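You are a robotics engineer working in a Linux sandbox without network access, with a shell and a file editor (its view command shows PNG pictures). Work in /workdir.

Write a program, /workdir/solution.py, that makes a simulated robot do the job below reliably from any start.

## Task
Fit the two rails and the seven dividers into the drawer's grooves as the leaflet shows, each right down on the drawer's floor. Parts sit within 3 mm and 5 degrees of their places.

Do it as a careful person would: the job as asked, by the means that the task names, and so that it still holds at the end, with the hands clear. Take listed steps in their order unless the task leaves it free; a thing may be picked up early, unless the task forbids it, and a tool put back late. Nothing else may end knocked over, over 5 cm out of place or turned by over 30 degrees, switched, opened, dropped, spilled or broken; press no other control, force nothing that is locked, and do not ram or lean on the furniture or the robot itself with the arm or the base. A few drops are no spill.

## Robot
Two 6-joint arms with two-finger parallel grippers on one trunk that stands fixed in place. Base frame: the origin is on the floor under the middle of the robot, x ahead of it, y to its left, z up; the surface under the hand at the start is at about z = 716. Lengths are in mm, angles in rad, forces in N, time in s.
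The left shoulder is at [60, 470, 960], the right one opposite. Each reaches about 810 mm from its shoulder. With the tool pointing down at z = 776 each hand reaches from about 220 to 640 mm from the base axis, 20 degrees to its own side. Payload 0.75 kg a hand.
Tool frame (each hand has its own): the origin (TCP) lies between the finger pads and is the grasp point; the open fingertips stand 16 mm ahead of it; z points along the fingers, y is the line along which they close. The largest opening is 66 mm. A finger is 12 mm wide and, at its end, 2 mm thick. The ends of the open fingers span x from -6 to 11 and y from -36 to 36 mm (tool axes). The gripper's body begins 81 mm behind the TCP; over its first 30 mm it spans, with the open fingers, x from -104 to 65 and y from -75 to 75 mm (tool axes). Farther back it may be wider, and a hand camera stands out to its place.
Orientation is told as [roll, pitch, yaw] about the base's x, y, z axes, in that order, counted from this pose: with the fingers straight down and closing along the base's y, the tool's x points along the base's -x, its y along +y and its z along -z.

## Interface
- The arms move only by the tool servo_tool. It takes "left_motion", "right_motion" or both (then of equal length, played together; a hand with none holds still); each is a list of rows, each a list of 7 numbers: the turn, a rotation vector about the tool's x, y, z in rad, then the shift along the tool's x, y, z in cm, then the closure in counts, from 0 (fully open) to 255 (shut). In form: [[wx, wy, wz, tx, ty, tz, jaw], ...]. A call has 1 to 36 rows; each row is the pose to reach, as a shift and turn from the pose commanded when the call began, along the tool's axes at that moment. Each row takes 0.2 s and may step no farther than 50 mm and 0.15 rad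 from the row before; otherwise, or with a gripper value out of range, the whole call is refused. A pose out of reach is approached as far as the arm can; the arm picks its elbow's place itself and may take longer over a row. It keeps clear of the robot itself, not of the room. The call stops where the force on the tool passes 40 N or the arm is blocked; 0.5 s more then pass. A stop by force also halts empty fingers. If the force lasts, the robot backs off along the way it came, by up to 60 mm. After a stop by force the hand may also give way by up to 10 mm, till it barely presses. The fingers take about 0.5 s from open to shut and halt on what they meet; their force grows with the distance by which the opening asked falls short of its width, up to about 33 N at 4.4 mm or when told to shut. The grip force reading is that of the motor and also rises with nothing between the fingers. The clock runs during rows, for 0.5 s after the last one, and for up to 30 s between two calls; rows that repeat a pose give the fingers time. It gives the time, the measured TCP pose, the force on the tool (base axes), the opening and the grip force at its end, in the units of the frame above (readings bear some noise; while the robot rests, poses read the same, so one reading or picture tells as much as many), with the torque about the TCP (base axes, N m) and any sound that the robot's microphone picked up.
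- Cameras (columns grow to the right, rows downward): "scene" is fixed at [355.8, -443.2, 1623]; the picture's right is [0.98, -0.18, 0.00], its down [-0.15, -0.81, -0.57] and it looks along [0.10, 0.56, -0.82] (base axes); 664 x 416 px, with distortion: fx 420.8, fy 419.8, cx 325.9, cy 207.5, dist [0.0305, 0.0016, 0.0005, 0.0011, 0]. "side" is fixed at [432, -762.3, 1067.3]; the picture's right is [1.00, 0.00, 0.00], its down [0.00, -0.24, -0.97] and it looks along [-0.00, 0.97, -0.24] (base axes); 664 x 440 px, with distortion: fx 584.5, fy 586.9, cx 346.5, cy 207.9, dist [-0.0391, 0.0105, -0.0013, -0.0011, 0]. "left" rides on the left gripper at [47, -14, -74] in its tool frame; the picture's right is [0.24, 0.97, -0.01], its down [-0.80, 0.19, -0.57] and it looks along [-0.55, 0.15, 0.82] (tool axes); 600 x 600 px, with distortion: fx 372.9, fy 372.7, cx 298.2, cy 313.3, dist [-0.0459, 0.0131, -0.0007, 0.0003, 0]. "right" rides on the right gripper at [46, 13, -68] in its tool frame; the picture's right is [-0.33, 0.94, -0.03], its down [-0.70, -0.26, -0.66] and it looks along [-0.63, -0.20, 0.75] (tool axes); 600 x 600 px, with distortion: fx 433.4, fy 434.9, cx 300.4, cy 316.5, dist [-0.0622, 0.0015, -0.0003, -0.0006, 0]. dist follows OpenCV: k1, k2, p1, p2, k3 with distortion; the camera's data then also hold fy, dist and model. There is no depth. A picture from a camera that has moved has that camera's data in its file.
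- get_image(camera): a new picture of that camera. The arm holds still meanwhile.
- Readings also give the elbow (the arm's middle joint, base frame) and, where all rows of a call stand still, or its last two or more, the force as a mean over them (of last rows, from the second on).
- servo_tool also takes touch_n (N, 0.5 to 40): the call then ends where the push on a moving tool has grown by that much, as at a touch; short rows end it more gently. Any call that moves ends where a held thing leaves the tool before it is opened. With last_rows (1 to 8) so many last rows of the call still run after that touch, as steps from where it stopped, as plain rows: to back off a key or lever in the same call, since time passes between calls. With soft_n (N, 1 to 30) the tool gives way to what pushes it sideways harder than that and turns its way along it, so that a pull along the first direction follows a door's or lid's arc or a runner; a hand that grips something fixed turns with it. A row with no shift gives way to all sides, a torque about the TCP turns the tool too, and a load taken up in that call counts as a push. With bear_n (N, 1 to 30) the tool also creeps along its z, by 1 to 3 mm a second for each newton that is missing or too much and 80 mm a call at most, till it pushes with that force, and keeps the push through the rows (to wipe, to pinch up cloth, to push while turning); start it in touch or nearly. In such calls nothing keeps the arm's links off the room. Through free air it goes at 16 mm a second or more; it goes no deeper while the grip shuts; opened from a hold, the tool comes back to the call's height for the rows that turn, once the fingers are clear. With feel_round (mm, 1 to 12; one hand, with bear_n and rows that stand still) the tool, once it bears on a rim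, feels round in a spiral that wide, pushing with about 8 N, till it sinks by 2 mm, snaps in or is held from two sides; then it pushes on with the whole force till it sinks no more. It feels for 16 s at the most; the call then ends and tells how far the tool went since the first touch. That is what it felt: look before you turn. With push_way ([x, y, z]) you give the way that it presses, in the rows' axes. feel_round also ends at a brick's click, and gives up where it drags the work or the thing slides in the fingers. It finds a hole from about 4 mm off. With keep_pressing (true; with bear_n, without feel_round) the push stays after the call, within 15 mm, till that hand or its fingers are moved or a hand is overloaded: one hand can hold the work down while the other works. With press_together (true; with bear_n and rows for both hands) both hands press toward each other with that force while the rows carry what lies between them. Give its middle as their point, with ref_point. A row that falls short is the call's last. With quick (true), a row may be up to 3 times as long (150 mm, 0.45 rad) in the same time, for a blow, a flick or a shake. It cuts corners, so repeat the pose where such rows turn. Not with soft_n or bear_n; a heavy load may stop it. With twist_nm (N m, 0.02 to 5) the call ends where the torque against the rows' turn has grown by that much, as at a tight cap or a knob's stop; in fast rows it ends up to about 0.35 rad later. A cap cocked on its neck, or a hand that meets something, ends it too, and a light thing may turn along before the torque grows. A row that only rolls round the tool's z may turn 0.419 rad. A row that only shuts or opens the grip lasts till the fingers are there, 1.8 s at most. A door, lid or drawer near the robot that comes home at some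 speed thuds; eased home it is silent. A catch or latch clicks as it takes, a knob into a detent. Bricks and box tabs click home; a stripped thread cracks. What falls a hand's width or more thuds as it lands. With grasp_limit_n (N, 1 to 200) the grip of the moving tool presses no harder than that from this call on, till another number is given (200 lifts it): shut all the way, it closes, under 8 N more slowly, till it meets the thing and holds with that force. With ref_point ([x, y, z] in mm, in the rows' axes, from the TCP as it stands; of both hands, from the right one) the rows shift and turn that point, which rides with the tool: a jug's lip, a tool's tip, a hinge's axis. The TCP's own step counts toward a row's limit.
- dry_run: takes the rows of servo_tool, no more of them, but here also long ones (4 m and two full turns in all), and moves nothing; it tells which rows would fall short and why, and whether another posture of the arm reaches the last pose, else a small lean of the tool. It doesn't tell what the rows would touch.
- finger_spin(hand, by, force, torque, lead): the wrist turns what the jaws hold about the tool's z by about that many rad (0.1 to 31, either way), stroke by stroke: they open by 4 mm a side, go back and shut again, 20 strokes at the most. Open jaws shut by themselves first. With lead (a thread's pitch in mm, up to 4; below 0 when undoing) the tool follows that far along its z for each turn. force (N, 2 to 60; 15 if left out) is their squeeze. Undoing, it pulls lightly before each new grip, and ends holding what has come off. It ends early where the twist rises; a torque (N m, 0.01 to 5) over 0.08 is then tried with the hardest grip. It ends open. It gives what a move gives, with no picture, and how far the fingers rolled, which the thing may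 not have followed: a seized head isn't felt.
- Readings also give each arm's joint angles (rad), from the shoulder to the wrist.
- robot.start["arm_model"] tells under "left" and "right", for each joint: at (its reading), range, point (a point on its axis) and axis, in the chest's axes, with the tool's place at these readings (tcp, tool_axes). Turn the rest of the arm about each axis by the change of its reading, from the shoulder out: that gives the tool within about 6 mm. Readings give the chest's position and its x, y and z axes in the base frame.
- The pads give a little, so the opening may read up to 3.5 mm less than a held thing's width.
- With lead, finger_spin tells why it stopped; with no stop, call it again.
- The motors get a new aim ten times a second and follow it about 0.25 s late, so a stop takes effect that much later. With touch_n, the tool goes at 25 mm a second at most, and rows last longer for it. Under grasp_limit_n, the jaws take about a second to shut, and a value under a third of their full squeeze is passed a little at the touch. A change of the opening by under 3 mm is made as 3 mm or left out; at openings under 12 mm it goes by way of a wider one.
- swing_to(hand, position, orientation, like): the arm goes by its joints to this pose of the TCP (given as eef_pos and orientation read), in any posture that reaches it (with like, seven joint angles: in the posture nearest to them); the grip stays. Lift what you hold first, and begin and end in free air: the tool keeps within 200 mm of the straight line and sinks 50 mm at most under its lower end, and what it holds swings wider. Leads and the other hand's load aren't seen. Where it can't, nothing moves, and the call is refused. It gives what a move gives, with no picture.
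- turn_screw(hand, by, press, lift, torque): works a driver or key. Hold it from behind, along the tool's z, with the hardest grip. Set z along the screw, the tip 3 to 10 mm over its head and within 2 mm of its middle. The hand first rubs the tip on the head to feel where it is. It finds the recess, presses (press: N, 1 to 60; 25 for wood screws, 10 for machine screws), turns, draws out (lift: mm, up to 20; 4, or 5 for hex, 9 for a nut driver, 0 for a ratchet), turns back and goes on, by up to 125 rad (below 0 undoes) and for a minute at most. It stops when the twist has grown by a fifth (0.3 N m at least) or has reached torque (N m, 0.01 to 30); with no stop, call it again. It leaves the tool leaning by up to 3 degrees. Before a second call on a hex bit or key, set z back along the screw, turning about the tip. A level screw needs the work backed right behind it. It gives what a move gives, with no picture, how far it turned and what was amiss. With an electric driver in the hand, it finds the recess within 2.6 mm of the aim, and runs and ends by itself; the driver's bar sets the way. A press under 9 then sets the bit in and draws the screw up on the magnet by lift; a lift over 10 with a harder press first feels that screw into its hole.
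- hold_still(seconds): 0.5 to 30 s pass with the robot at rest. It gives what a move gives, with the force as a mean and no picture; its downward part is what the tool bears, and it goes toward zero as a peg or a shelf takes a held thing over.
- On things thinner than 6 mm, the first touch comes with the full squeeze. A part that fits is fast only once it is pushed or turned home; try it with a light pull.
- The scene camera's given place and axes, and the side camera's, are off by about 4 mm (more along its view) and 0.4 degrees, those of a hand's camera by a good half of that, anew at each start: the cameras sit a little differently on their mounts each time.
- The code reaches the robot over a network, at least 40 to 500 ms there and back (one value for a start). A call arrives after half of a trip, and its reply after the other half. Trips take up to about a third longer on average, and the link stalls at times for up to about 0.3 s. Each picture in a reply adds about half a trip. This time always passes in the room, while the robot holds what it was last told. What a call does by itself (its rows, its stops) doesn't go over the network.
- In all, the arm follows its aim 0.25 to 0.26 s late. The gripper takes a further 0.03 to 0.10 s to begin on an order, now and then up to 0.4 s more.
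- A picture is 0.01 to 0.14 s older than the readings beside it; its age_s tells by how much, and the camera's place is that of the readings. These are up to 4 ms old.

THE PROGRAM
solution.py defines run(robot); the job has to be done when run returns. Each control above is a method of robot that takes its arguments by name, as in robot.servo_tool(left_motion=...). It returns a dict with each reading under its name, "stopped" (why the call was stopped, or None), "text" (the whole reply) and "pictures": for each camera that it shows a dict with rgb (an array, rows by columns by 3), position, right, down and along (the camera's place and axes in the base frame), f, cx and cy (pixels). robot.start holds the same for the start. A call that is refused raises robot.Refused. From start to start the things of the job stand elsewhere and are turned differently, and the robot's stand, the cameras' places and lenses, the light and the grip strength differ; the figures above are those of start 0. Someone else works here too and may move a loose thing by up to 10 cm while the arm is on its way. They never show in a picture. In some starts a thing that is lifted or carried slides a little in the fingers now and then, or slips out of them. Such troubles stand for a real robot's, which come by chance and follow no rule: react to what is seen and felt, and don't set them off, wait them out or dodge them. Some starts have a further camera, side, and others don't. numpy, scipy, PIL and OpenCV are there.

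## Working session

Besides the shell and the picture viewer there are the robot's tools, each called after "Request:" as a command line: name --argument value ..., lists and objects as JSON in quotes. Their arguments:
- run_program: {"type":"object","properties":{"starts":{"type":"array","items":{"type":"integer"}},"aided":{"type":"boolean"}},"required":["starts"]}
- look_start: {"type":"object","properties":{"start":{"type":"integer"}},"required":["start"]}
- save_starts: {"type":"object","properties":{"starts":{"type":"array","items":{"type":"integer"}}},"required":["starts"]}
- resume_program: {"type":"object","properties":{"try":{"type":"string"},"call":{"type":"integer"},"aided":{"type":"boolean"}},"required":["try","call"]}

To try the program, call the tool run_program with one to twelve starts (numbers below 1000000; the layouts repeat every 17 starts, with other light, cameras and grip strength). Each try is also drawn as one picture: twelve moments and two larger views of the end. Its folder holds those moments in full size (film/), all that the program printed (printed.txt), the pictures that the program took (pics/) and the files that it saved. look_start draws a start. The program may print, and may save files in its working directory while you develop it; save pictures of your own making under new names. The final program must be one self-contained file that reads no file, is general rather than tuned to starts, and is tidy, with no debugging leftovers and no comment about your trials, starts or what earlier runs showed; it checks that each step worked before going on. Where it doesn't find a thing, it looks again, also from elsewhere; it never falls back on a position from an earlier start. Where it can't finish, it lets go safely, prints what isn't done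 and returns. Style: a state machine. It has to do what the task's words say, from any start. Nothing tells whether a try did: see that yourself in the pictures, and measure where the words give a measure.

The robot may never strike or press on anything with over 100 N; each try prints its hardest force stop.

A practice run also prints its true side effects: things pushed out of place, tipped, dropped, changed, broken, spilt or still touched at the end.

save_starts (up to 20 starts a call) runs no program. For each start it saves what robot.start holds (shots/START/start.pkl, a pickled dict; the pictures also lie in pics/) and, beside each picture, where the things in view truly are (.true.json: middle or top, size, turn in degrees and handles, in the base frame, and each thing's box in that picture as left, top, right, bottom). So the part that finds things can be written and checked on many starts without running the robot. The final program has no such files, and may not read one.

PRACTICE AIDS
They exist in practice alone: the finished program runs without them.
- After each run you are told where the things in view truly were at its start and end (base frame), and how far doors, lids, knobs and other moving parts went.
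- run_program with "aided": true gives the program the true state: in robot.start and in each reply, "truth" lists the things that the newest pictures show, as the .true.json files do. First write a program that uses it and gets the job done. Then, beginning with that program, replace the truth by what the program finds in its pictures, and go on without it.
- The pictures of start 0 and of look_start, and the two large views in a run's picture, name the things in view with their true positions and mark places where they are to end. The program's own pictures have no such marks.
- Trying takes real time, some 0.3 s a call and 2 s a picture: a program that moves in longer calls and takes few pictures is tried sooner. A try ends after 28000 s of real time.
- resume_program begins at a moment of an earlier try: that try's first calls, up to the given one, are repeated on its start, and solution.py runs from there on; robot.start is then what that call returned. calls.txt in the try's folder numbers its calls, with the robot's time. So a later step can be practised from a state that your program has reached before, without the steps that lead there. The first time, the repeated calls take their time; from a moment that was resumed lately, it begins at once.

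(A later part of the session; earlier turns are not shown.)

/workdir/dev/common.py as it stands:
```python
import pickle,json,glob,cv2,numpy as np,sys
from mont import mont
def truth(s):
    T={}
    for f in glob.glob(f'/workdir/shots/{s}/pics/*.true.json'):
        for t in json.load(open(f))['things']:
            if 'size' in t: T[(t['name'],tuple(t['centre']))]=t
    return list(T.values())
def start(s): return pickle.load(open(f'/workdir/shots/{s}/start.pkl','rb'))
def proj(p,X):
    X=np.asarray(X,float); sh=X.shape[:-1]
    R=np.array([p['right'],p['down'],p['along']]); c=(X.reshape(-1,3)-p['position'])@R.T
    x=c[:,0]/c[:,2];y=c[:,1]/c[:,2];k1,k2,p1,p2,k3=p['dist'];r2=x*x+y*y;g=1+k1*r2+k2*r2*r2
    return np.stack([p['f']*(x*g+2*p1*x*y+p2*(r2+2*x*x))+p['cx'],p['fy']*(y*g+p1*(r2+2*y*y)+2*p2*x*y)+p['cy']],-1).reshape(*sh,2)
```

```bash
cd /workdir && cat src/3_arm.py
```

```text
# ------------------------------------------------------------------------------------------- arms

Obstacles = namedtuple("Obstacles", "turns shifts halves margins")


def obstacles_from(items):
    """Packs triples of a pose, boxes in its frame and the margin to keep from them."""
    backs, halves, margins = [], [], []
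    for place, boxes, margin in items:
        for low, high in np.asarray(boxes, float):
            backs.append(inverse(place @ pose((low + high) / 2)))
            halves.append((high - low) / 2)
            margins.append(margin)
    backs = np.float32(backs)
    return Obstacles(backs[:, :3, :3], backs[:, :3, 3:], np.float32(halves)[..., None], np.float32(margins)[:, None])


def gaps_to(obstacles, points):
    """Each point's signed distance from the nearest obstacle, less that obstacle's margin."""
    offsets = np.abs(obstacles.turns @ np.float32(points.T) + obstacles.shifts) - obstacles.halves
    beyond = np.maximum(offsets, 0)
    return (np.sqrt((beyond * beyond).sum(1)) + np.minimum(offsets.max(1), 0) - obstacles.margins).min(0)


@lru_cache(maxsize=None)
def finger_clouds(opening):
    """The fingers as convex clouds of points in the tool's frame."""
    sections = ((16, -2, 8.5, 2), (-14, -12.5, 15, 14.7), (-40, -21, 22, 24), (-48, -23, 29, 27), (-81, -24, 29, 27))
    clouds = []
    for side, pair in itertools.product((-1, 1), zip(sections, sections[1:])):
        block = [(x, side * (opening / 2 + y), z) for z, back, front, thick in pair
                 for x in (back, front) for y in (0, thick)]
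        clouds.append(lattice(np.array(block), 6 if pair[0][0] > 0 else 12))
    return clouds


class Arm:
    """An arm's geometry, the errors of its readings, and its motion.

    Its joints are waist, shoulder, elbow, forearm roll, wrist bend and wrist roll. The true angles
    differ from those read by an offset, a sag under the arm's weight and a play that comes and goes.
    """

    AXES = (2, 1, 1, 0, 1, 0)
    FLANGE = pose(turn=(0, np.pi / 2, 0))
    LOWEST, HIGHEST = np.array([(-2.55, -2.35, 0.19, -2.85, 0.15, -3.0), (2.55, -0.154, 2.65, 2.85, 2.17, 3.0)])
    MARGINS = np.array([0.15, 0.02, 0.11, 0.15, 0.15, 0.15])
    PLAY = np.array([1.0, 1.0, 1.2, 2.0, 1.5, 2.5]) * 1e-3
    SCATTER = np.array([1.2, 2.0, 3.0, 2.5, 3.0, 2.5]) * 1e-3
    LEAST_STEP = np.array([0.6, 0.6, 0.8, 1.5, 1.5, 2.5]) * 1e-3
    FINGERTIP = np.array([2.5, 0, 16])

    def __init__(self, robot, side, belief):
        self.robot, self.side, self.belief = robot, side, belief
        model = robot.start["arm_model"][side]
        pivots = np.array([*model["point"], model["tcp"]])[[1, 3, 5, 7]] + np.round(robot.start["chest position"])
        upper, fore, self.hand_length = np.linalg.norm(np.diff(pivots, axis=0), axis=1)
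        self.shoulder, self.lengths = pivots[0], (upper, fore)
        self.start_place = pose_from_axes(pivots[3], model["tool_axes"])
        self.errors = np.zeros((3, 6))
        belief.enrol(self, np.r_[.025, .02, .02, .05, .05, .05, 0, .002, .002, .008, .008, .008, self.PLAY])
        self.camera = Camera(belief, side, robot.start["pictures"][side], self)
        self.read = self.solve(self.start_place)
        self.read_loads = self.loads(self.read)
        self.opening, self.closure, self.held, self.aim = robot.start[side + "_grip_width"], 0.0, None, None
        lens = self.camera.mount[:3, 3]
        self.links = ((1, [[(0, -45, -35), (upper + 30, 45, 85)]], 50),
                      (2, [[(0, -40, -30), (fore + 20, 40, 30)]], 40),
                      (6, [[(-24, -75, -112), (24, 75, -81)], [(-32, -40, -200), (32, 40, -112)],
                           [(-115, -30, -160), (-24, 30, -88)], [lens - (16, 16, 26), lens + (22, 16, 6)]], 18))
        self.link_clouds = [(link, lattice(corners(*box), spacing))
                            for link, boxes, spacing in self.links for box in boxes]
        # How far each joint's aim must lead it: by its load, by friction against its heading, and a rest.
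        self.heading = np.zeros(6)
        self.lead = np.c_[np.zeros(6), [.004, .009, .008, .004, .0015, .004], np.zeros(6)]
        self.lead_covariance = np.tile(np.diag([.002, .003, .003]) ** 2, (6, 1, 1))

    # geometry

    def frames(self, joints):
        """The poses of the six links and of the tool."""
        offsets = (0, 0, *self.lengths, 0, 0)
        result = [pose(self.shoulder)]
        for angle, axis, offset in zip(joints, self.AXES, offsets):
            result.append(result[-1] @ pose((offset, 0, 0), [angle * (k == axis) for k in range(3)]))
        return np.array([*result[1:], result[-1] @ pose((self.hand_length, 0, 0)) @ self.FLANGE])

    def tool(self, joints):
        return self.frames(joints)[6]

    def solve(self, place, least_bend=0.0):
        """The joint angles for a pose of the tool, or for the nearest one with the elbow bent so far."""
        upper, fore = self.lengths
        x, y, z = wrist = place[:3, 3] - self.hand_length * place[:3, 2] - self.shoulder
        stretch = (wrist @ wrist - upper ** 2 - fore ** 2) / (2 * upper * fore)
        elbow = np.arccos(np.clip(stretch, -1, np.cos(least_bend)))
        waist = np.arctan2(y, x)
        lift = -np.arctan2(z, np.hypot(x, y)) - np.arctan2(fore * np.sin(elbow), upper + fore * np.cos(elbow))
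        rest = pose(turn=(0, -lift - elbow, 0)) @ pose(turn=(0, 0, -waist)) @ place @ self.FLANGE.T
        return np.array([waist, lift, elbow, np.arctan2(rest[1, 0], -rest[2, 0]),
                         np.arccos(np.clip(rest[0, 0], -1, 1)), np.arctan2(rest[0, 1], rest[0, 2])])

    def spare(self, joints):
        """How far each joint is from its nearer stop, in comfortable margins."""
        read = joints - self.errors[0]
        return np.minimum(read - self.LOWEST, self.HIGHEST - read) / self.MARGINS

    def reach(self, place, spare=0.0):
        """The true joint angles for a pose of the tool, or None where it is beyond the arm."""
        joints = self.solve(place)
        return joints if self.spare(joints).min() > spare else None

    def loads(self, joints):
        """The torques of the arm's own weight, in N m."""
        frames = self.frames(joints)
        result = np.zeros(6)
        for weight, link, centre in ((7.8, 1, (200, 0, 0)), (7.3, 2, (180, 0, 0)), (8.8, 6, (-12, 0, -120))):
            for joint, axis in enumerate(self.AXES[:link + 1]):
                lever = apply(frames[link], centre) - frames[joint, :3, 3]
                result[joint] += weight * (lever[0] * frames[joint, 1, axis] - lever[1] * frames[joint, 0, axis])
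        return result / 1000

    def clouds(self, joints, opening):
        """The fingers and the other links as two lists of convex clouds of points in the base frame."""
        frames = self.frames(joints)
        return ([apply(frames[6], cloud) for cloud in finger_clouds(round(opening))],
                [apply(frames[link], cloud) for link, cloud in self.link_clouds])

    def boxes(self, joints):
        """The arm as pairs of a pose and boxes in its frame."""
        frames = self.frames(joints)
        fingers = [(cloud.min(0), cloud.max(0)) for cloud in finger_clouds(round(self.opening))]
        return [(frames[6], np.array(fingers))] + [(frames[link], np.array(boxes)) for link, boxes, _ in self.links]

    def clearance(self, joints, opening, obstacles, cargo=None):
        """The least room between the obstacles and the arm; cargo are further points on the tool."""
        fingers, links = self.clouds(joints, opening)
        if cargo is not None:
            fingers.append(apply(self.tool(joints), cargo))
        return min(gaps_to(obstacles, np.concatenate(fingers)).min() - 1.5,
                   gaps_to(obstacles, np.concatenate(links)).min() - 6)

    # estimate

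    def error(self, joints):
        return self.errors[0] + self.errors[1] * self.loads(joints) + self.errors[2]

    @property
    def joints(self):
        return self.read + self.errors[0] + self.errors[1] * self.read_loads + self.errors[2]

    @property
    def place(self):
        return self.tool(self.joints)

    def slope(self):
        frames = self.frames(self.joints)
        axes = frames[range(6), :3, self.AXES]
        by_joint = np.c_[np.cross(frames[:6, :3, 3], axes), axes].T
        result = np.zeros((6, Belief.SIZE))
        result[:, self.span] = np.c_[by_joint, by_joint * self.read_loads, by_joint]
        return result

    def doubt(self):
        """How far the tool is likely to be from where it is thought to be."""
        slope = (adjoint(inverse(self.place)) @ self.slope())[:3]
        return np.sqrt(np.trace(slope @ self.belief.covariance @ slope.T))

    def correct(self, step):
        self.errors += step.reshape(3, 6)

    def note_place(self, place):
        """Takes in a reading of the tool's pose. The farther the arm went, the more its play changed."""
        read = self.solve(place)
        keep = np.exp(-np.sqrt(np.abs(read - self.read).max() / 0.6))
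        self.errors[2] *= keep
        self.belief.loosen(self, np.r_[np.zeros(12), self.PLAY * np.sqrt(1 - keep ** 2)], np.repeat([1, 1, keep], 6))
        self.read, self.read_loads = read, self.loads(read + self.errors[0])

    def stated(self, reply):
        turn = Rotation.from_euler("xyz", reply[self.side + "_orientation"]).as_rotvec()
        return pose(reply[self.side + "_eef_pos"], turn) @ pose(turn=(0, np.pi, 0))

    def note(self, reply):
        self.note_place(self.stated(reply))
        self.opening = reply[self.side + "_grip_width"]

    # motion

    def take_aim(self):
        """Rows count from the commanded pose; this makes it known, by commanding the present one."""
        reply = self.robot.hold_still(seconds=0.5)
        self.aim = self.stated(reply)
        try:
            reply = self.robot.swing_to(hand=self.side, position=reply[self.side + "_eef_pos"],
                                        orientation=reply[self.side + "_orientation"],
                                        like=reply[self.side + "_joint angles"])
        except self.robot.Refused:
            log('swing refused')  #dbg
            self.lead_covariance[:, 2, 2] += 0.02 ** 2
        self.note(reply)

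    def send(self, aims):
        """Plays the aims, one a row, at the present closure."""
        while aims:
            steps = np.array([twist(inverse(self.aim) @ aim) for aim in aims[:36]])
            count = 1 + np.argmax(np.r_[np.linalg.norm(np.diff(steps[:, 3:], axis=0), axis=1), 1] > 0.148)
            rows = [np.r_[step[3:], step[:3] / 10, self.closure].tolist() for step in steps[:count]]
            last, aims = aims[count - 1], aims[count:]
            try:
                reply = self.robot.servo_tool(**{self.side + "_motion": rows})
            except self.robot.Refused as refusal:
                raise Hindered(f"a motion was refused: {refusal}") from refusal
            self.note(reply)
            astray = np.linalg.norm(self.stated(reply)[:3, 3] - last[:3, 3]) > 50
            self.aim = None if reply["stopped"] or astray or "out of reach" in reply["text"] else last
            if self.held and self.opening < 1.5:
                raise Dropped(f"the {self.held.kind} part slipped out of the {self.side} hand")
            if self.aim is None:
                raise Hindered(f"the {self.side} arm was stopped: {reply['stopped']}")

    def play(self, knots, pace):
        """Moves the aim through these joint angles at up to pace mm a row, easing in and out."""
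        knots = np.clip(knots, self.LOWEST, self.HIGHEST)
        path = np.vstack([np.linspace(a, b, int(np.abs(b - a).max() / 0.03) + 2) for a, b in zip(knots, knots[1:])])
        tools = [self.tool(joints) for joints in path]
        moves = np.array([twist(inverse(a) @ b) for a, b in zip(tools, tools[1:])])
        lengths = np.max([np.linalg.norm(moves[:, :3], axis=1), 330 * np.linalg.norm(moves[:, 3:], axis=1),
                          250 * np.abs(np.diff(path, axis=0)).max(1)], axis=0)
        marks, gone, aims = np.r_[0, np.cumsum(lengths + 1e-9)], 0.0, []
        while gone < marks[-1]:
            gone += min(pace, 12 + gone, max(0.7, (marks[-1] - gone) / 2))
            aims.append(self.tool([np.interp(gone, marks, angles) for angles in path.T]))
        self.send(aims)

    def lead_terms(self, read):
        return np.c_[self.loads(read), self.heading, np.ones(6)]

    def learn_lead(self, travel):
        """Updates the lead of the joints that have just slid freely."""
        self.heading = np.where(self.heading, self.heading, np.sign(travel) * (np.abs(travel) > 0.002))
        terms = self.lead_terms(self.read)
        self.lead_covariance[:, 2, 2] += np.clip(0.01 * np.abs(travel).max(), 0.0005, 0.002) ** 2
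        cross = np.einsum("jab,jb->ja", self.lead_covariance, terms) * np.abs(self.heading)[:, None]
        gain = cross / ((cross * terms).sum(1) + self.SCATTER ** 2)[:, None]
        self.lead += gain * (self.solve(self.aim) - self.read - (self.lead * terms).sum(1))[:, None]
        self.lead_covariance -= gain[:, :, None] * cross[:, None]

    def drive(self, waypoints, pace, free=True):
        """Goes through true joint angles; free tells that nothing is touched on the way."""
        if self.aim is None:
            self.take_aim()
        origin = here = self.read
        knots, self.heading = [self.solve(self.aim)], np.zeros(6)
        for waypoint in waypoints:
            step = waypoint - self.error(waypoint) - here
            step *= (np.abs(step) > self.LEAST_STEP) | (step * self.heading > 0)
            self.heading = np.where(step, np.sign(step), self.heading)
            knots += [read + (self.lead * self.lead_terms(read)).sum(1) for read in (here, here + step)]
            here = here + step
        self.play(knots, pace)
        rec('drive', side=self.side, origin=origin, goal=here, aim=self.solve(self.aim), read=self.read, heading=self.heading, lead=self.lead.copy(), free=free, err=self.tool(self.read)[:3, 3] - self.tool(here)[:3, 3])  #dbg
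        if free:
            self.learn_lead(self.read - origin)

    def glide(self, *places, pace=10.0, free=True):
        """Moves the tool along straight lines through the given poses."""
        waypoints, here, straightest = [], self.place, self.LOWEST[2] + self.errors[0, 2] + 0.02
        for place in places:
            step = twist(inverse(here) @ place)
            count = int(np.linalg.norm(step * (1, 1, 1, 200, 200, 200)) / pace) + 1
            waypoints += [self.solve(twisted(here, step * k / count), straightest) for k in range(1, count + 1)]
            here = place
        self.drive(waypoints, 1.5 * pace, free)

    def settle(self, place, within):
        """Goes to a pose in free air, and corrects until the tool is that near."""
        for _ in range(3):
            self.glide(place)
            if np.linalg.norm(twist(inverse(self.place) @ place) * (1, 1, 1, 60, 60, 60)) < within:
                return

    def grip(self, opening):
        if self.aim is None:
            self.take_aim()
        self.closure = 255 * (1 - opening / OPEN)
        self.send([self.aim] * 3)
```

```bash
cd /workdir && ./lg 19 167 470 580 | cut -c1-230
```

```text
[471 1097s] set down [ 0.62 0.4 0.44 2.38 -2.08 -3.13]
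[476 1105s] STATE plan medium divider in groove 2
[476 1105s] LEG medium divider in groove 2 left 5.02 grasp [-27.08 0. 14.69 0. -1.04 0. ] from [ 70.69 -129.55 857.69] to slot gap 36
[476 1105s] STATE approach medium divider in groove 2
[479 1115s] STATE pick medium divider in groove 2
[483 1124s] grasp miss [-1.58 -0.39 -0.22 2.97 -3.35 -2.83]
[484 1126s] width 5.20
[485 1129s] STATE carry medium divider in groove 2
[490 1144s] feet [-2.33 -1.34 79.34 -2.35 0.14 79.91] over rims [19.88 30.51] in hand [ -0.17 -0.38 -1.44 -5.92 -25.63 15.11] True
[490 1144s] STATE align medium divider in groove 2
[493 1149s] feet [ 4.64 -1.8 57.69 4.62 -1.21 59.2 ] over rims [-1.77 9.81] in hand [ -0.19 -0.36 -1.44 -8.99 -25.54 15.81] True
[493 1149s] miss [ 3.81 -1.8 -6.78]
[494 1153s] miss [0.63 2.18 1.1 ]
[495 1155s] miss [ 0.72 -0.89 -1.55]
[496 1157s] miss [ 0.88 0.97 -0.59]
[497 1159s] STATE enter_lead medium divider in groove 2
[500 1162s] feet [-0. -0.47 52.25 -0. -0.71 52.54] over rims [-7.21 3.15] in hand [ -0.29 -0.34 -1.53 -9.73 -28.2 15.07] True
[500 1162s] IN medium 0 0
[500 1162s] STATE enter_tail medium divider in groove 2
[501 1166s] slid [-0.06 1.87 52.14 -0.07 1.59 52.55]
[504 1169s] feet [-0.12 2.13 49.89 -0.12 2.4 49.25] over rims [-9.57 -0.14] in hand [ 1.05 -0.37 -1.77 -13.07 -29.35 17.96] True
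[507 1176s] feet [ 0.26 2.94 48.21 0.24 1.25 47.76] over rims [-11.25 -1.63] in hand [ 1.62 -0.5 -1.76 -16.6 -34.65 22.63] True
[509 1186s] jolt medium 0.43 0.68 [ 1.36 -1.49 -2.14 -9.24 -78.18 26.59]
[510 1186s] feet [ 0.84 0.33 43.5 0.63 2.08 48.95] over rims [-15.96 -0.45] in hand [ 2.97 -1.65 -3.63 -29.56 -116.51 56.5 ] True
[510 1186s] MISSED medium 1
[511 1192s] slid [-0.39 -0.84 44.98 -0.39 -0.53 45.79]
[513 1196s] jolt medium 0.61 0.73 [ 0.92 -0.6 -1.96 -6.43 -54.3 -18.31]
[514 1196s] feet [ 0.85 -0. 40.54 0.73 -1.04 44.72] over rims [-18.93 -4.68] in hand [ 4.32 -1.38 -5.09 -27.81 -173.1 42.68] True
[514 1196s] MISSED medium 1
[515 1201s] slid [-0.54 -1.91 47.03 -0.55 -1.59 48.09]
[515 1201s] LEADOUT medium
[515 1201s] STATE lift_out medium divider in groove 2
[516 1203s] STATE carry medium divider in groove 2
[516 1203s] REGRASP True False
[516 1203s] STATE set_down medium divider in groove 2
[519 1216s] jolt medium 0.43 0.65 [ 1. 0. -1.57 2.51 21.62 0.82]
[519 1216s] in hand [ 5.2 -1.35 -4.93 -26.08 -157.21 42.93]
[523 1227s] set down [-1.07 -0.24 2.43 -4.31 12.58 -2.83]
[528 1235s] STATE plan medium divider in groove 2
[528 1235s] LEG medium divider in groove 2 left 4.90 grasp [-32.09 0. 9.7 0. -0.96 0. ] from [ 68.03 -129.73 859.52] to slot gap 36
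[528 1235s] STATE approach medium divider in groove 2
[530 1238s] STATE pick medium divider in groove 2
[534 1247s] grasp miss [-1.63 0.58 -0.58 0.63 -1.33 4.22]
[535 1249s] width 5.50
[536 1252s] STATE carry medium divider in groove 2
[541 1269s] feet [ 2.65 5.97 72.34 2.54 6.29 76.4 ] over rims [12.87 27. ] in hand [ -0.67 0.13 -4.28 -7.31 -56.9 1.27] True
[541 1269s] STATE align medium divider in groove 2
[544 1274s] feet [ 2.95 -0.42 61.85 2.95 -0.3 62.73] over rims [ 2.37 13.33] in hand [ -0.45 0.15 -4.2 -10.19 -59.41 3.04] True
[544 1274s] miss [ 2.29 -0.68 -2.63]
[545 1278s] miss [-0.91 0.98 3.44]
[546 1280s] miss [-0.49 1.15 2.97]
[547 1282s] miss [-0.39 0.69 0.94]
[547 1282s] STATE enter_lead medium divider in groove 2
[550 1284s] feet [ 0.02 -0.53 51.79 0.02 -0.31 52.05] over rims [-7.69 2.65] in hand [ -0.88 0.2 -4.36 -11.19 -58.25 0.47] True
[550 1284s] IN medium 0 0
[550 1284s] STATE enter_tail medium divider in groove 2
[551 1288s] slid [-0.5 1.07 51.68 -0.51 1.18 51.96]
[553 1291s] jolt medium 0.23 0.56 [ 0.89 -1.94 0.57 -16.71 56.79 11.88]
[554 1291s] feet [-0.87 5.01 55.43 -1.07 5.02 49.79] over rims [-4.05 0.39] in hand [ 0.05 0.08 -2.02 -25.77 6.11 2.86] True
[554 1291s] MISSED medium 1
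[555 1297s] slid [-0.54 2.63 52.94 -0.54 2.32 52.98]
[555 1297s] LEADOUT medium
[555 1297s] STATE lift_out medium divider in groove 2
[556 1300s] STATE carry medium divider in groove 2
[561 1311s] feet [ 2.16 -0.99 62.45 1.99 -0.62 67.72] over rims [ 2.97 18.31] in hand [ -0.52 -0.13 -4. -25.81 -52.42 9.1 ] True
[561 1311s] STATE align medium divider in groove 2
[564 1316s] feet [-0.33 -2.09 67.85 -0.33 -2.16 67.63] over rims [ 8.37 18.22] in hand [ -0.32 -0.07 -3.99 -25.9 -54.65 7.31] True
[564 1316s] miss [-1.21 -2.46 3.38]
[565 1320s] miss [-0.17 -0.47 3.44]
[565 1320s] STATE enter_lead medium divider in groove 2
[568 1323s] feet [-0.11 1.15 59.33 -0.13 1.82 58.01] over rims [-0.16 8.6 ] in hand [ -0.35 -0.11 -3.62 -28.26 -44.77 11.16] True
[570 1329s] jolt medium 0.39 0.64 [ -0.96 -0.92 3.64 -10.14 91.99 18.93]
[571 1329s] jolt medium 0.46 0.60 [ 3.53 -0.79 1.44 -1.9 -5.5 16.38]
[571 1329s] feet [ 3.74 0.81 61.16 3.41 3.39 54.35] over rims [1.67 4.93] in hand [ 2.48 -0.79 1.51 -40.49 40.2 43.59] True
[571 1329s] MISSED medium 0
[571 1329s] STATE lift_out medium divider in groove 2
[572 1334s] STATE carry medium divider in groove 2
[572 1334s] REGRASP False False
[572 1334s] STATE set_down medium divider in groove 2
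[575 1346s] in hand [ 2.24 -0.81 1.65 -39.95 44.1 43.38]
[579 1355s] set down [-1.07 -1.24 4.05 -2.97 9.13 1.48]
```

```bash
cd /workdir && ./lg 19 167 580 820 | cut -c1-200
```

```text
[584 1363s] STATE plan medium divider in groove 2
[584 1363s] LEG medium divider in groove 2 left 5.04 grasp [-32.1 0. 9.71 0. -0.96 0. ] from [ 68.99 -132.68 858.74] to slot gap 36
[584 1363s] STATE approach medium divider in groove 2
[586 1367s] STATE pick medium divider in groove 2
[591 1378s] grasp miss [ 0.11 -0.05 -0.03 -3.67 -3.84 -2.38]
[592 1379s] width 5.20
[593 1382s] STATE carry medium divider in groove 2
[598 1402s] feet [-2.84 2.62 83.55 -2.89 3.84 80.98] over rims [24.07 31.57] in hand [-1.96 0.09 1.3 -7.81 13. 3.32] True
[598 1402s] STATE align medium divider in groove 2
[601 1407s] feet [ 3.5 -0.74 57.02 3.49 -0.5 58.41] over rims [-2.47 8.99] in hand [ -2.32 0.12 1.08 -11.68 11.03 3.23] True
[601 1407s] miss [ 2.82 -0.87 -7.47]
[602 1411s] miss [ 2.06 -0.63 -4.34]
[603 1413s] miss [-1.2 1.82 2.7 ]
[604 1415s] miss [ 0.16 -0.32 -1.61]
[604 1415s] STATE enter_lead medium divider in groove 2
[607 1418s] feet [-0.22 0.17 57.01 -0.23 -0.12 56.52] over rims [-2.48 7.1 ] in hand [ -2.41 0.15 1.1 -12.16 11.42 2.48] True
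[610 1424s] feet [ 0.69 0.3 52.78 0.69 0.15 52.38] over rims [-6.71 2.96] in hand [ -2.47 0.17 1.25 -15.81 16.9 3.36] True
[610 1424s] IN medium 0 1.50
[610 1424s] STATE enter_tail medium divider in groove 2
[611 1428s] slid [-0.7 0.86 53.67 -0.7 0.98 53.87]
[613 1432s] jolt medium 0.37 0.68 [ 0.78 -3.22 -0.7 -9.42 17.03 34.72]
[614 1432s] feet [ 0.14 2.56 51.56 0.07 4.29 48.63] over rims [-7.93 -0.79] in hand [ -1.13 -0.77 1.48 -24.07 43.53 28.44] True
[614 1432s] MISSED medium 1
[615 1437s] slid [ 0.36 1.99 49.82 0.35 1.75 50.48]
[618 1441s] feet [ 0.87 3.61 49.3 0.87 3.92 49.44] over rims [-10.2 0.02] in hand [ -0.07 -1.07 1.51 -28.5 32.21 37.66] True
[618 1441s] MISSED medium 1
[619 1445s] slid [ 0.74 1.82 48.67 0.74 1.68 49.16]
[622 1449s] jolt medium 0.66 0.87 [ 0.93 -0.02 1.55 1.12 5.7 -0.49]
[622 1449s] feet [ 0.66 2.88 49.93 0.65 2.96 50.39] over rims [-9.56 0.97] in hand [ 0.51 -1.36 2.05 -29.88 20.31 44.43] True
[625 1457s] jolt medium 0.31 0.54 [ 4.98 -0.94 2.3 -10.36 -35.02 22.73]
[625 1457s] feet [ 4.12 9.26 53.31 4.05 6.09 52.72] over rims [-6.18 3.3 ] in hand [ 5.61 -0.81 4.61 -39.26 6.91 39.6 ] True
[625 1457s] MISSED medium 1
[625 1457s] STATE lift_out medium divider in groove 2
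[626 1462s] STATE carry medium divider in groove 2
[630 1468s] feet [-0.36 0.53 58.77 -0.98 -0.97 68.64] over rims [-0.72 19.22] in hand [ 0.73 -0.77 -1.65 -28.59 -108.44 25.51] True
[630 1468s] STATE align medium divider in groove 2
[633 1474s] jolt medium 0.53 0.71 [ -2.45 0.25 -1.45 6.21 -7.93 -10.57]
[633 1474s] feet [-4.44 1.89 70.3 -4.45 0.86 69.94] over rims [10.81 20.52] in hand [ -1.79 -0.65 -4.05 -20.97 -120.38 13.85] True
[633 1474s] miss [-5.22 2.02 5.79]
[634 1478s] miss [ 0.53 -1.55 -2.74]
[635 1480s] miss [0.06 0.27 0.4 ]
[635 1480s] STATE enter_lead medium divider in groove 2
[638 1484s] feet [ 2.91 3.1 56.55 2.9 2.47 55.71] over rims [-2.95 6.28] in hand [ 0.87 -0.32 -2.42 -17.67 -110.39 12.09] True
[638 1484s] IN medium 0 0
[638 1484s] STATE enter_tail medium divider in groove 2
[639 1488s] slid [ 2.01 6.73 56.38 2.01 6.44 56.47]
[639 1488s] LEADOUT medium
[639 1488s] STATE lift_out medium divider in groove 2
[640 1491s] STATE carry medium divider in groove 2
[644 1497s] feet [ 3.81 2.01 64.32 3.58 1.26 70.35] over rims [ 4.83 20.92] in hand [ 1.64 -0.22 -5.33 -17.3 -183.79 6.11] True
[644 1497s] STATE carry medium divider in groove 2
[644 1497s] REGRASP True False
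[644 1497s] STATE set_down medium divider in groove 2
[647 1514s] in hand [ 1.54 -0.2 -5.43 -16.04 -183.14 6.71]
[650 1522s] set down [-1.02 -0.26 0.55 -1.85 5.98 -0.2 ]
[655 1530s] STATE plan medium divider in groove 2
[655 1530s] LEG medium divider in groove 2 left 5.22 grasp [-27.11 0. 14.71 0. -1.04 0. ] from [ 69.39 -131.56 859.34] to slot gap 36
[655 1530s] STATE approach medium divider in groove 2
[657 1534s] STATE pick medium divider in groove 2
[661 1543s] grasp miss [-0.88 -0.48 1.08 3.81 0.93 -0.75]
[662 1545s] width 5.20
[663 1548s] STATE carry medium divider in groove 2
[663 1548s] REGRASP False False
[663 1548s] STATE set_down medium divider in groove 2
[665 1550s] in hand [ 1.26 -0.17 0.51 -3.42 0.3 10.07]
[669 1560s] set down [-2.02 -0.1 2.39 -2.88 10.22 -3.37]
[674 1568s] STATE plan medium divider in groove 2
[674 1568s] LEG medium divider in groove 2 left 5.17 grasp [-27.11 0. 14.71 0. -1.04 0. ] from [ 69.48 -132.17 858.52] to slot gap 36
[674 1568s] STATE approach medium divider in groove 2
[676 1572s] STATE pick medium divider in groove 2
[681 1582s] grasp miss [-1.35 -0.09 0.6 -0.36 1.19 -6.62]
[682 1584s] width 5.20
[683 1587s] STATE carry medium divider in groove 2
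[689 1607s] feet [-4.14 -2.02 77.62 -4.17 -0.46 76.28] over rims [18.12 26.85] in hand [-0.44 -0.39 -1.93 -9.98 8.57 14.48] True
[689 1607s] STATE align medium divider in groove 2
[692 1612s] feet [ 2.01 -0.51 63.16 2. 0.03 63.51] over rims [ 3.66 14.09] in hand [ -0.4 -0.4 -1.23 -10.69 8.77 16.33] True
[692 1612s] miss [ 1.26 -0.51 -1.34]
[693 1616s] miss [ 2.18 0.5 -3.69]
[694 1618s] miss [ 1.16 1.09 -2.04]
[695 1620s] miss [ 1.05 0.21 -2.02]
[696 1622s] STATE enter_lead medium divider in groove 2
[699 1624s] feet [-0.57 -0.64 54.63 -0.57 -1.1 54.4 ] over rims [-4.87 4.97] in hand [ -1.02 -0.33 -0.73 -11.31 11.82 13.34] True
[699 1624s] IN medium 0 0
[699 1624s] STATE enter_tail medium divider in groove 2
[700 1628s] slid [-0.84 0.88 54.27 -0.84 0.79 53.9 ]
[702 1632s] jolt medium 0.54 0.64 [ 0.93 -0.93 0.13 -15.2 12.6 23.57]
[703 1632s] jolt medium 0.58 0.77 [ 2.44 -0.8 1.86 0.43 5.56 12.14]
[703 1632s] feet [ 2.13 0.15 53. 2.06 2.59 50.66] over rims [-6.5 1.24] in hand [ 2.88 -1.18 1.68 -24.92 29.7 50.48] True
[706 1640s] feet [-1.95 12.1 56.9 -2.43 9.61 48.46] over rims [-2.61 -0.97] in hand [ 2.7 -1.12 3.4 -29.43 124.23 49.38] True
[706 1640s] MISSED medium 1
[707 1647s] slid [-1.78 -0.19 55.16 -1.78 -0.33 54.62]
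[709 1650s] jolt medium 0.27 0.60 [ 0.01 -1.34 -4.33 -6.44 -126.47 2.75]
[710 1650s] feet [ 1.54 0.65 43.8 1.05 0.65 52.67] over rims [-15.7 3.24] in hand [ 2.55 -1.62 -0.74 -30.78 -0.53 54.61] True
[713 1662s] jolt medium 0.24 0.61 [ 1.14 -2.7 -3.59 -0.71 -106.5 10.27]
[714 1662s] feet [ 0.55 0.09 40.6 0.23 -0.38 47.8 ] over rims [-18.9 -1.62] in hand [ 4.46 -1.94 -3.53 -26.38 -99.89 58.17] True
[717 1675s] jolt medium 0.15 0.60 [ 1.87 -0.47 -3.42 4.17 -142.66 -11.75]
[718 1675s] jolt medium 0.55 0.76 [ 4.06 -0.88 1.43 2.59 -3.15 41.3 ]
[718 1675s] feet [ 4.71 -4.89 40.31 3.96 -1.71 50.82] over rims [-19.19 1.39] in hand [ 10.24 -2.66 -4.27 -20.49 -246.93 89.46] True
[718 1675s] MISSED medium 1
[719 1685s] slid [-1.82 -2.16 50.54 -1.82 -1.46 50.92]
[719 1685s] LEADOUT medium
[719 1685s] STATE lift_out medium divider in groove 2
[720 1688s] STATE carry medium divider in groove 2
[720 1688s] REGRASP True False
[720 1688s] STATE set_down medium divider in groove 2
[726 1713s] jolt medium 0.42 0.57 [ 1.81 0.94 -6.26 -7.99 -134.97 -69.06]
[727 1713s] in hand [ 13.63 -2.33 -9.89 -13.73 -382.21 22.88]
[731 1724s] set down [-1.18 0.2 4.28 2.55 9.15 -0.8 ]
[736 1732s] STATE plan medium divider in groove 2
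[736 1732s] LEG medium divider in groove 2 left 5.28 grasp [-27.11 0. 14.71 0. -1.04 0. ] from [ 69.05 -132.26 859.01] to slot gap 36
[736 1732s] STATE approach medium divider in groove 2
[738 1736s] STATE pick medium divider in groove 2
[743 1747s] grasp miss [ 0.26 0.78 0.46 -3.51 1.43 1.18]
[744 1749s] width 5.20
[745 1752s] STATE carry medium divider in groove 2
[751 1771s] feet [ 0.27 3.41 73.85 0.25 3.94 75.3 ] over rims [14.35 25.87] in hand [ -0.08 0.12 -0.11 -5.89 -26.12 3.77] True
[751 1771s] STATE align medium divider in groove 2
[754 1776s] feet [ 1.63 -0.25 64.98 1.63 -0.03 65.53] over rims [ 5.48 16.1 ] in hand [ -0.11 0.12 -0.24 -6.83 -30.79 4.53] True
[754 1776s] miss [ 0.91 -0.3 0.48]
[755 1780s] miss [0.82 1.5 0.79]
[756 1782s] miss [-0.8 0.11 2.96]
[757 1784s] miss [ 0.93 0.18 -1.53]
[758 1785s] STATE enter_lead medium divider in groove 2
[761 1788s] feet [-0.01 -0.24 54.27 -0.02 -0.15 53.83] over rims [-5.24 4.4 ] in hand [ -0.24 0.13 -0.21 -9.44 -27.78 4.66] True
[761 1788s] IN medium 0 0
[761 1788s] STATE enter_tail medium divider in groove 2
[762 1792s] slid [-0.47 0.36 53.17 -0.47 0.71 53.11]
[765 1795s] jolt medium 0.53 0.79 [ 3.72 -0.67 1.15 -4.73 -18.01 24.26]
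[765 1795s] feet [ 3.76 0.63 52.56 3.71 2.94 50.98] over rims [-6.95 1.55] in hand [ 4.35 -0.51 2.15 -17.32 -19.58 31.28] True
[765 1795s] MISSED medium 1
[766 1800s] slid [ 3.27 6.73 52.41 3.27 6.57 52.81]
[766 1800s] LEADOUT medium
[766 1800s] STATE lift_out medium divider in groove 2
[767 1802s] STATE carry medium divider in groove 2
[771 1812s] jolt medium 0.46 0.61 [ -4.7 0.29 -0.81 5.43 20.67 -18.6 ]
[771 1812s] feet [-8.05 2.32 62.59 -8.14 -0.03 65.41] over rims [ 3.09 15.98] in hand [ -5.08 -0.68 -2.85 -13.06 -50.77 -0.89] True
[771 1812s] STATE align medium divider in groove 2
[774 1817s] feet [ 5.58 1.92 68.36 5.57 2.4 69.67] over rims [ 8.85 20.24] in hand [ 0.52 -0.05 -0.87 -11.23 -71.24 6.64] True
[774 1817s] miss [4.82 1.89 3.85]
[775 1821s] miss [0.32 0.37 3.64]
[775 1821s] STATE enter_lead medium divider in groove 2
[778 1824s] feet [ 1.83 1.46 57.94 1.83 1.49 57.41] over rims [-1.57 7.98] in hand [ 0.52 -0.16 -1.37 -13.28 -68.27 11.06] True
[781 1830s] jolt medium 0.54 0.73 [ 2.36 -0.39 1.99 0.51 4.1 12.78]
[781 1830s] feet [ 3.9 3.24 60.57 3.86 4.24 57.95] over rims [1.07 8.52] in hand [ 2.94 -0.53 1.43 -14.49 -44.82 29.38] True
[781 1830s] MISSED medium 0
[781 1830s] STATE lift_out medium divider in groove 2
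[782 1835s] STATE carry medium divider in groove 2
[782 1835s] REGRASP False False
[782 1835s] STATE set_down medium divider in groove 2
[785 1847s] jolt medium 0.46 0.65 [ -5.36 0.44 -2.98 7.07 -22.63 -22.93]
[785 1847s] in hand [ -2.76 -0.3 -2.08 -6.94 -68.52 6.62]
[789 1857s] set down [-1.28 -0.9 1.21 -1.85 8.73 1.28]
[794 1865s] STATE plan medium divider in groove 2
[794 1865s] LEG medium divider in groove 2 left 5.33 grasp [-32.12 0. 14.72 0. -1.04 0. ] from [ 71.85 -129.01 858.21] to slot gap 36
[794 1865s] STATE approach medium divider in groove 2
[796 1869s] STATE pick medium divider in groove 2
[801 1880s] grasp miss [-0.02 0.49 0.05 -1.65 0.74 -6.59]
[802 1881s] width 5.20
[803 1884s] STATE carry medium divider in groove 2
[806 1890s] in hand [-0.56 0.3 0.9 1.81 4.31 -1.49]
[810 1900s] set down [-1.16 -0.67 1.9 -5.55 13.87 2.64]
[814 1908s] STATE finish medium divider in groove 2
[816 1919s] STATE report medium divider in groove 2
[816 1919s] real 3766.33 cpu 267.69
```

```bash
cd /workdir && cat lg; cat dev/ov.py; cat dev/dr.py; cat dev/hook.py; ls tries 2>/dev/null | tail -15; ls
```

```text
#!/bin/bash
# lg RUN START FROM TO [all]
f=/workdir/runs/$(printf %03d $1)_start$2/log.txt
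if [ -z "$5" ]; then awk -F'[][ ]' -v a=$3 -v b=$4 '$2>=a && $2<=b' $f | grep -v "  see \|viewpoint\|  cand" | sed 's/  */ /g' | cut -c1-200; else awk -F'[][ ]' -v a=$3 -v b=$4 '$2>=a && $2<=b' $f | sed 's/  */ /g' | cut -c1-200; fi
from common import *
import sol
from sol import *
class Fake:
    def __init__(s,st): s.start=st
def rundir(r): return glob.glob(f'/workdir/runs/{r.split("_")[0].zfill(3)}_start{r.split("_")[1]}')[0]
class Run:
    def __init__(s,r):
        s.d=rundir(r); s.st,s.C=pickle.load(open(s.d+'/calls.pkl','rb')); s.R=pickle.load(open(s.d+'/rec.pkl','rb')); s.w=World(Fake(s.st))
        s.cams={c.name:c for c in [s.w.scene_camera]+[a.camera for a in s.w.arms]}; s.sees=[(n,k) for t,n,k in s.R if t=='see']
        num=lambda f:int(f.split('/')[-1].split('_')[0]); s.files=dict(zip([i+1 for i,c in enumerate(s.C) if c[0]=='get_image'],sorted([f for f in glob.glob(s.d+'/pics/*.png') if num(f)],key=num)))
    def rgb(s,n): return cv2.imread(s.files[n])[:,:,::-1]
    def pic(s,n,k):
        cam=s.cams[k['cam']]; cam.parent=None; cam.local=k['eye']; cl=[]
        for a,(q,o,_) in zip(s.w.arms,k['arms']):
            f,l=a.clouds(q,o); cl+=f if a.side==cam.name else f+l
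        return Picture(cam,s.rgb(n),cam.covered_by(cl))
    def shape(s,kind): return s.w.drawer.shape if kind=='drawer' else SHAPES[kind]
    def screens(s,k): return [(v,s.shape(kd).solids) for kd,v in k['others']]
def crop(p,shape,view,screens,label='',size=500,lines=True,box=None):
    o=p.outline(shape,view,screens,1.); uv=p.trace(o,view)[0]
    c=(uv.min(0)+uv.max(0))/2; r=max(np.ptp(uv,axis=0).max()/2+15,40)
    if box: c=p.camera.project(apply(view,box[:3])); r=box[3]
    z=size/(2*r); M=np.array([[z,0,size/2-z*c[0]],[0,z,size/2-z*c[1]]])
    im=cv2.warpAffine((255*(p.rgb[:,:,::-1]/255)**.7).astype(np.uint8),M,(size,size),flags=cv2.INTER_CUBIC)
    if lines:
        for pts,col in((p.pixels,(255,0,0)),(uv,(0,255,0))):
            e=np.rint(pts*z+M[:,2]).astype(int); e=e[((e>=0)&(e<size)).all(1)]; im[e[:,1],e[:,0]]=col
    cv2.putText(im,label,(4,18),0,.55,(0,0,255),2); return im
if __name__=='__main__':
    ims=[]
    for a in sys.argv[1:]:
        if '_' in a: r=Run(a); continue
        n,*rest=a.split(':'); n=int(n); ks=[k for m,k in r.sees if m==n and rest and k['kind'].startswith(rest[0])]
        if not ks: im=cv2.resize((255*(r.rgb(n)[:,:,::-1]/255)**.7).astype(np.uint8),(500,500),interpolation=cv2.INTER_AREA); cv2.putText(im,a,(4,18),0,.55,(0,0,255),2); ims.append(im); continue
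        k=ks[-1]; ims.append(crop(r.pic(n,k),r.shape(k['kind']),k['view'],r.screens(k),f'{a} {k["cam"]} {k["sup"]:.2f}',box=eval(rest[1]) if rest[1:] else None,lines=not rest[2:]))
    mont(ims,3 if len(ims)!=4 else 2,'view/a.png',1 if len(ims)<=6 else .8)
from ov import *
r=Run(sys.argv[1]); a,b=int(sys.argv[2]),int(sys.argv[3])
np.set_printoptions(precision=1,suppress=True,linewidth=200)
for t,n,k in r.R:
    if t=='drive' and a<=n<=b:
        print(n,k['side'][0],'F' if k['free'] else 'c','q',np.round(k['read'],2).tolist(),'travel',(k['goal']-k['origin'])*1e3,'miss',(k['read']-k['goal'])*1e3,'aim-read',(k['aim']-k['read'])*1e3,'h',k['heading'].astype(int),'err',k['err'])


# ---- development recorder
import pickle as _pk, time as _tm, traceback as _tb
_REC = []; _CALLS = []; _LOG = []; _NOW = [0.0]
np.set_printoptions(precision=2, suppress=True, linewidth=200)
def log(*a):
    _LOG.append(f'[{len(_CALLS)} {_NOW[0]:.0f}s] ' + ' '.join(f'{x:.2f}' if isinstance(x, (float, np.floating)) else str(x) for x in a))
def rec(tag, **k): _REC.append((tag, len(_CALLS), k))
def spy(*a, **k): pass
class _Tap:
    def __init__(s, r): s._r = r; s.start = r.start; s.Refused = r.Refused
    def __getattr__(s, n):
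        def f(**k):
            try: o = getattr(s._r, n)(**k)
            except s._r.Refused as e:
                _CALLS.append((n, k, str(e))); log('REFUSED', n, e); raise
            c = dict(o); c['pictures'] = {m: dict(p, rgb=None) for m, p in (o.get('pictures') or {}).items()}
            _CALLS.append((n, k, c)); _NOW[0] = o.get('time', _NOW[0])
            odd = [l for l in o.get('text', '').split('\n') if l and not l.startswith(('stops so far', 'time', 'left_', 'right_', 'chest', 'left joints', 'right joints'))]
            if n != 'get_image' and (odd or o.get('stopped')): log('TEXT', n, o.get('stopped'), odd)
            return o
        return f
_run = run
def run(robot):
    t = _tm.time()
    try: _run(_Tap(robot))
    except BaseException: log(_tb.format_exc()); print(_tb.format_exc()[-400:])
    log('real', _tm.time() - t, 'cpu', _tm.process_time())
    open('log.txt', 'w').write('\n'.join(_LOG) + '\n'); _pk.dump(_REC, open('rec.pkl', 'wb'))
    for c in _CALLS:
        if isinstance(c[2], dict):
            for p in c[2]['pictures'].values(): p['rgb'] = None
    _pk.dump((robot.start, _CALLS), open('calls.pkl', 'wb'))
__pycache__
build
dev
lg
mockall
pics
py
runs
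shots
solution.py
src
start0
view
```

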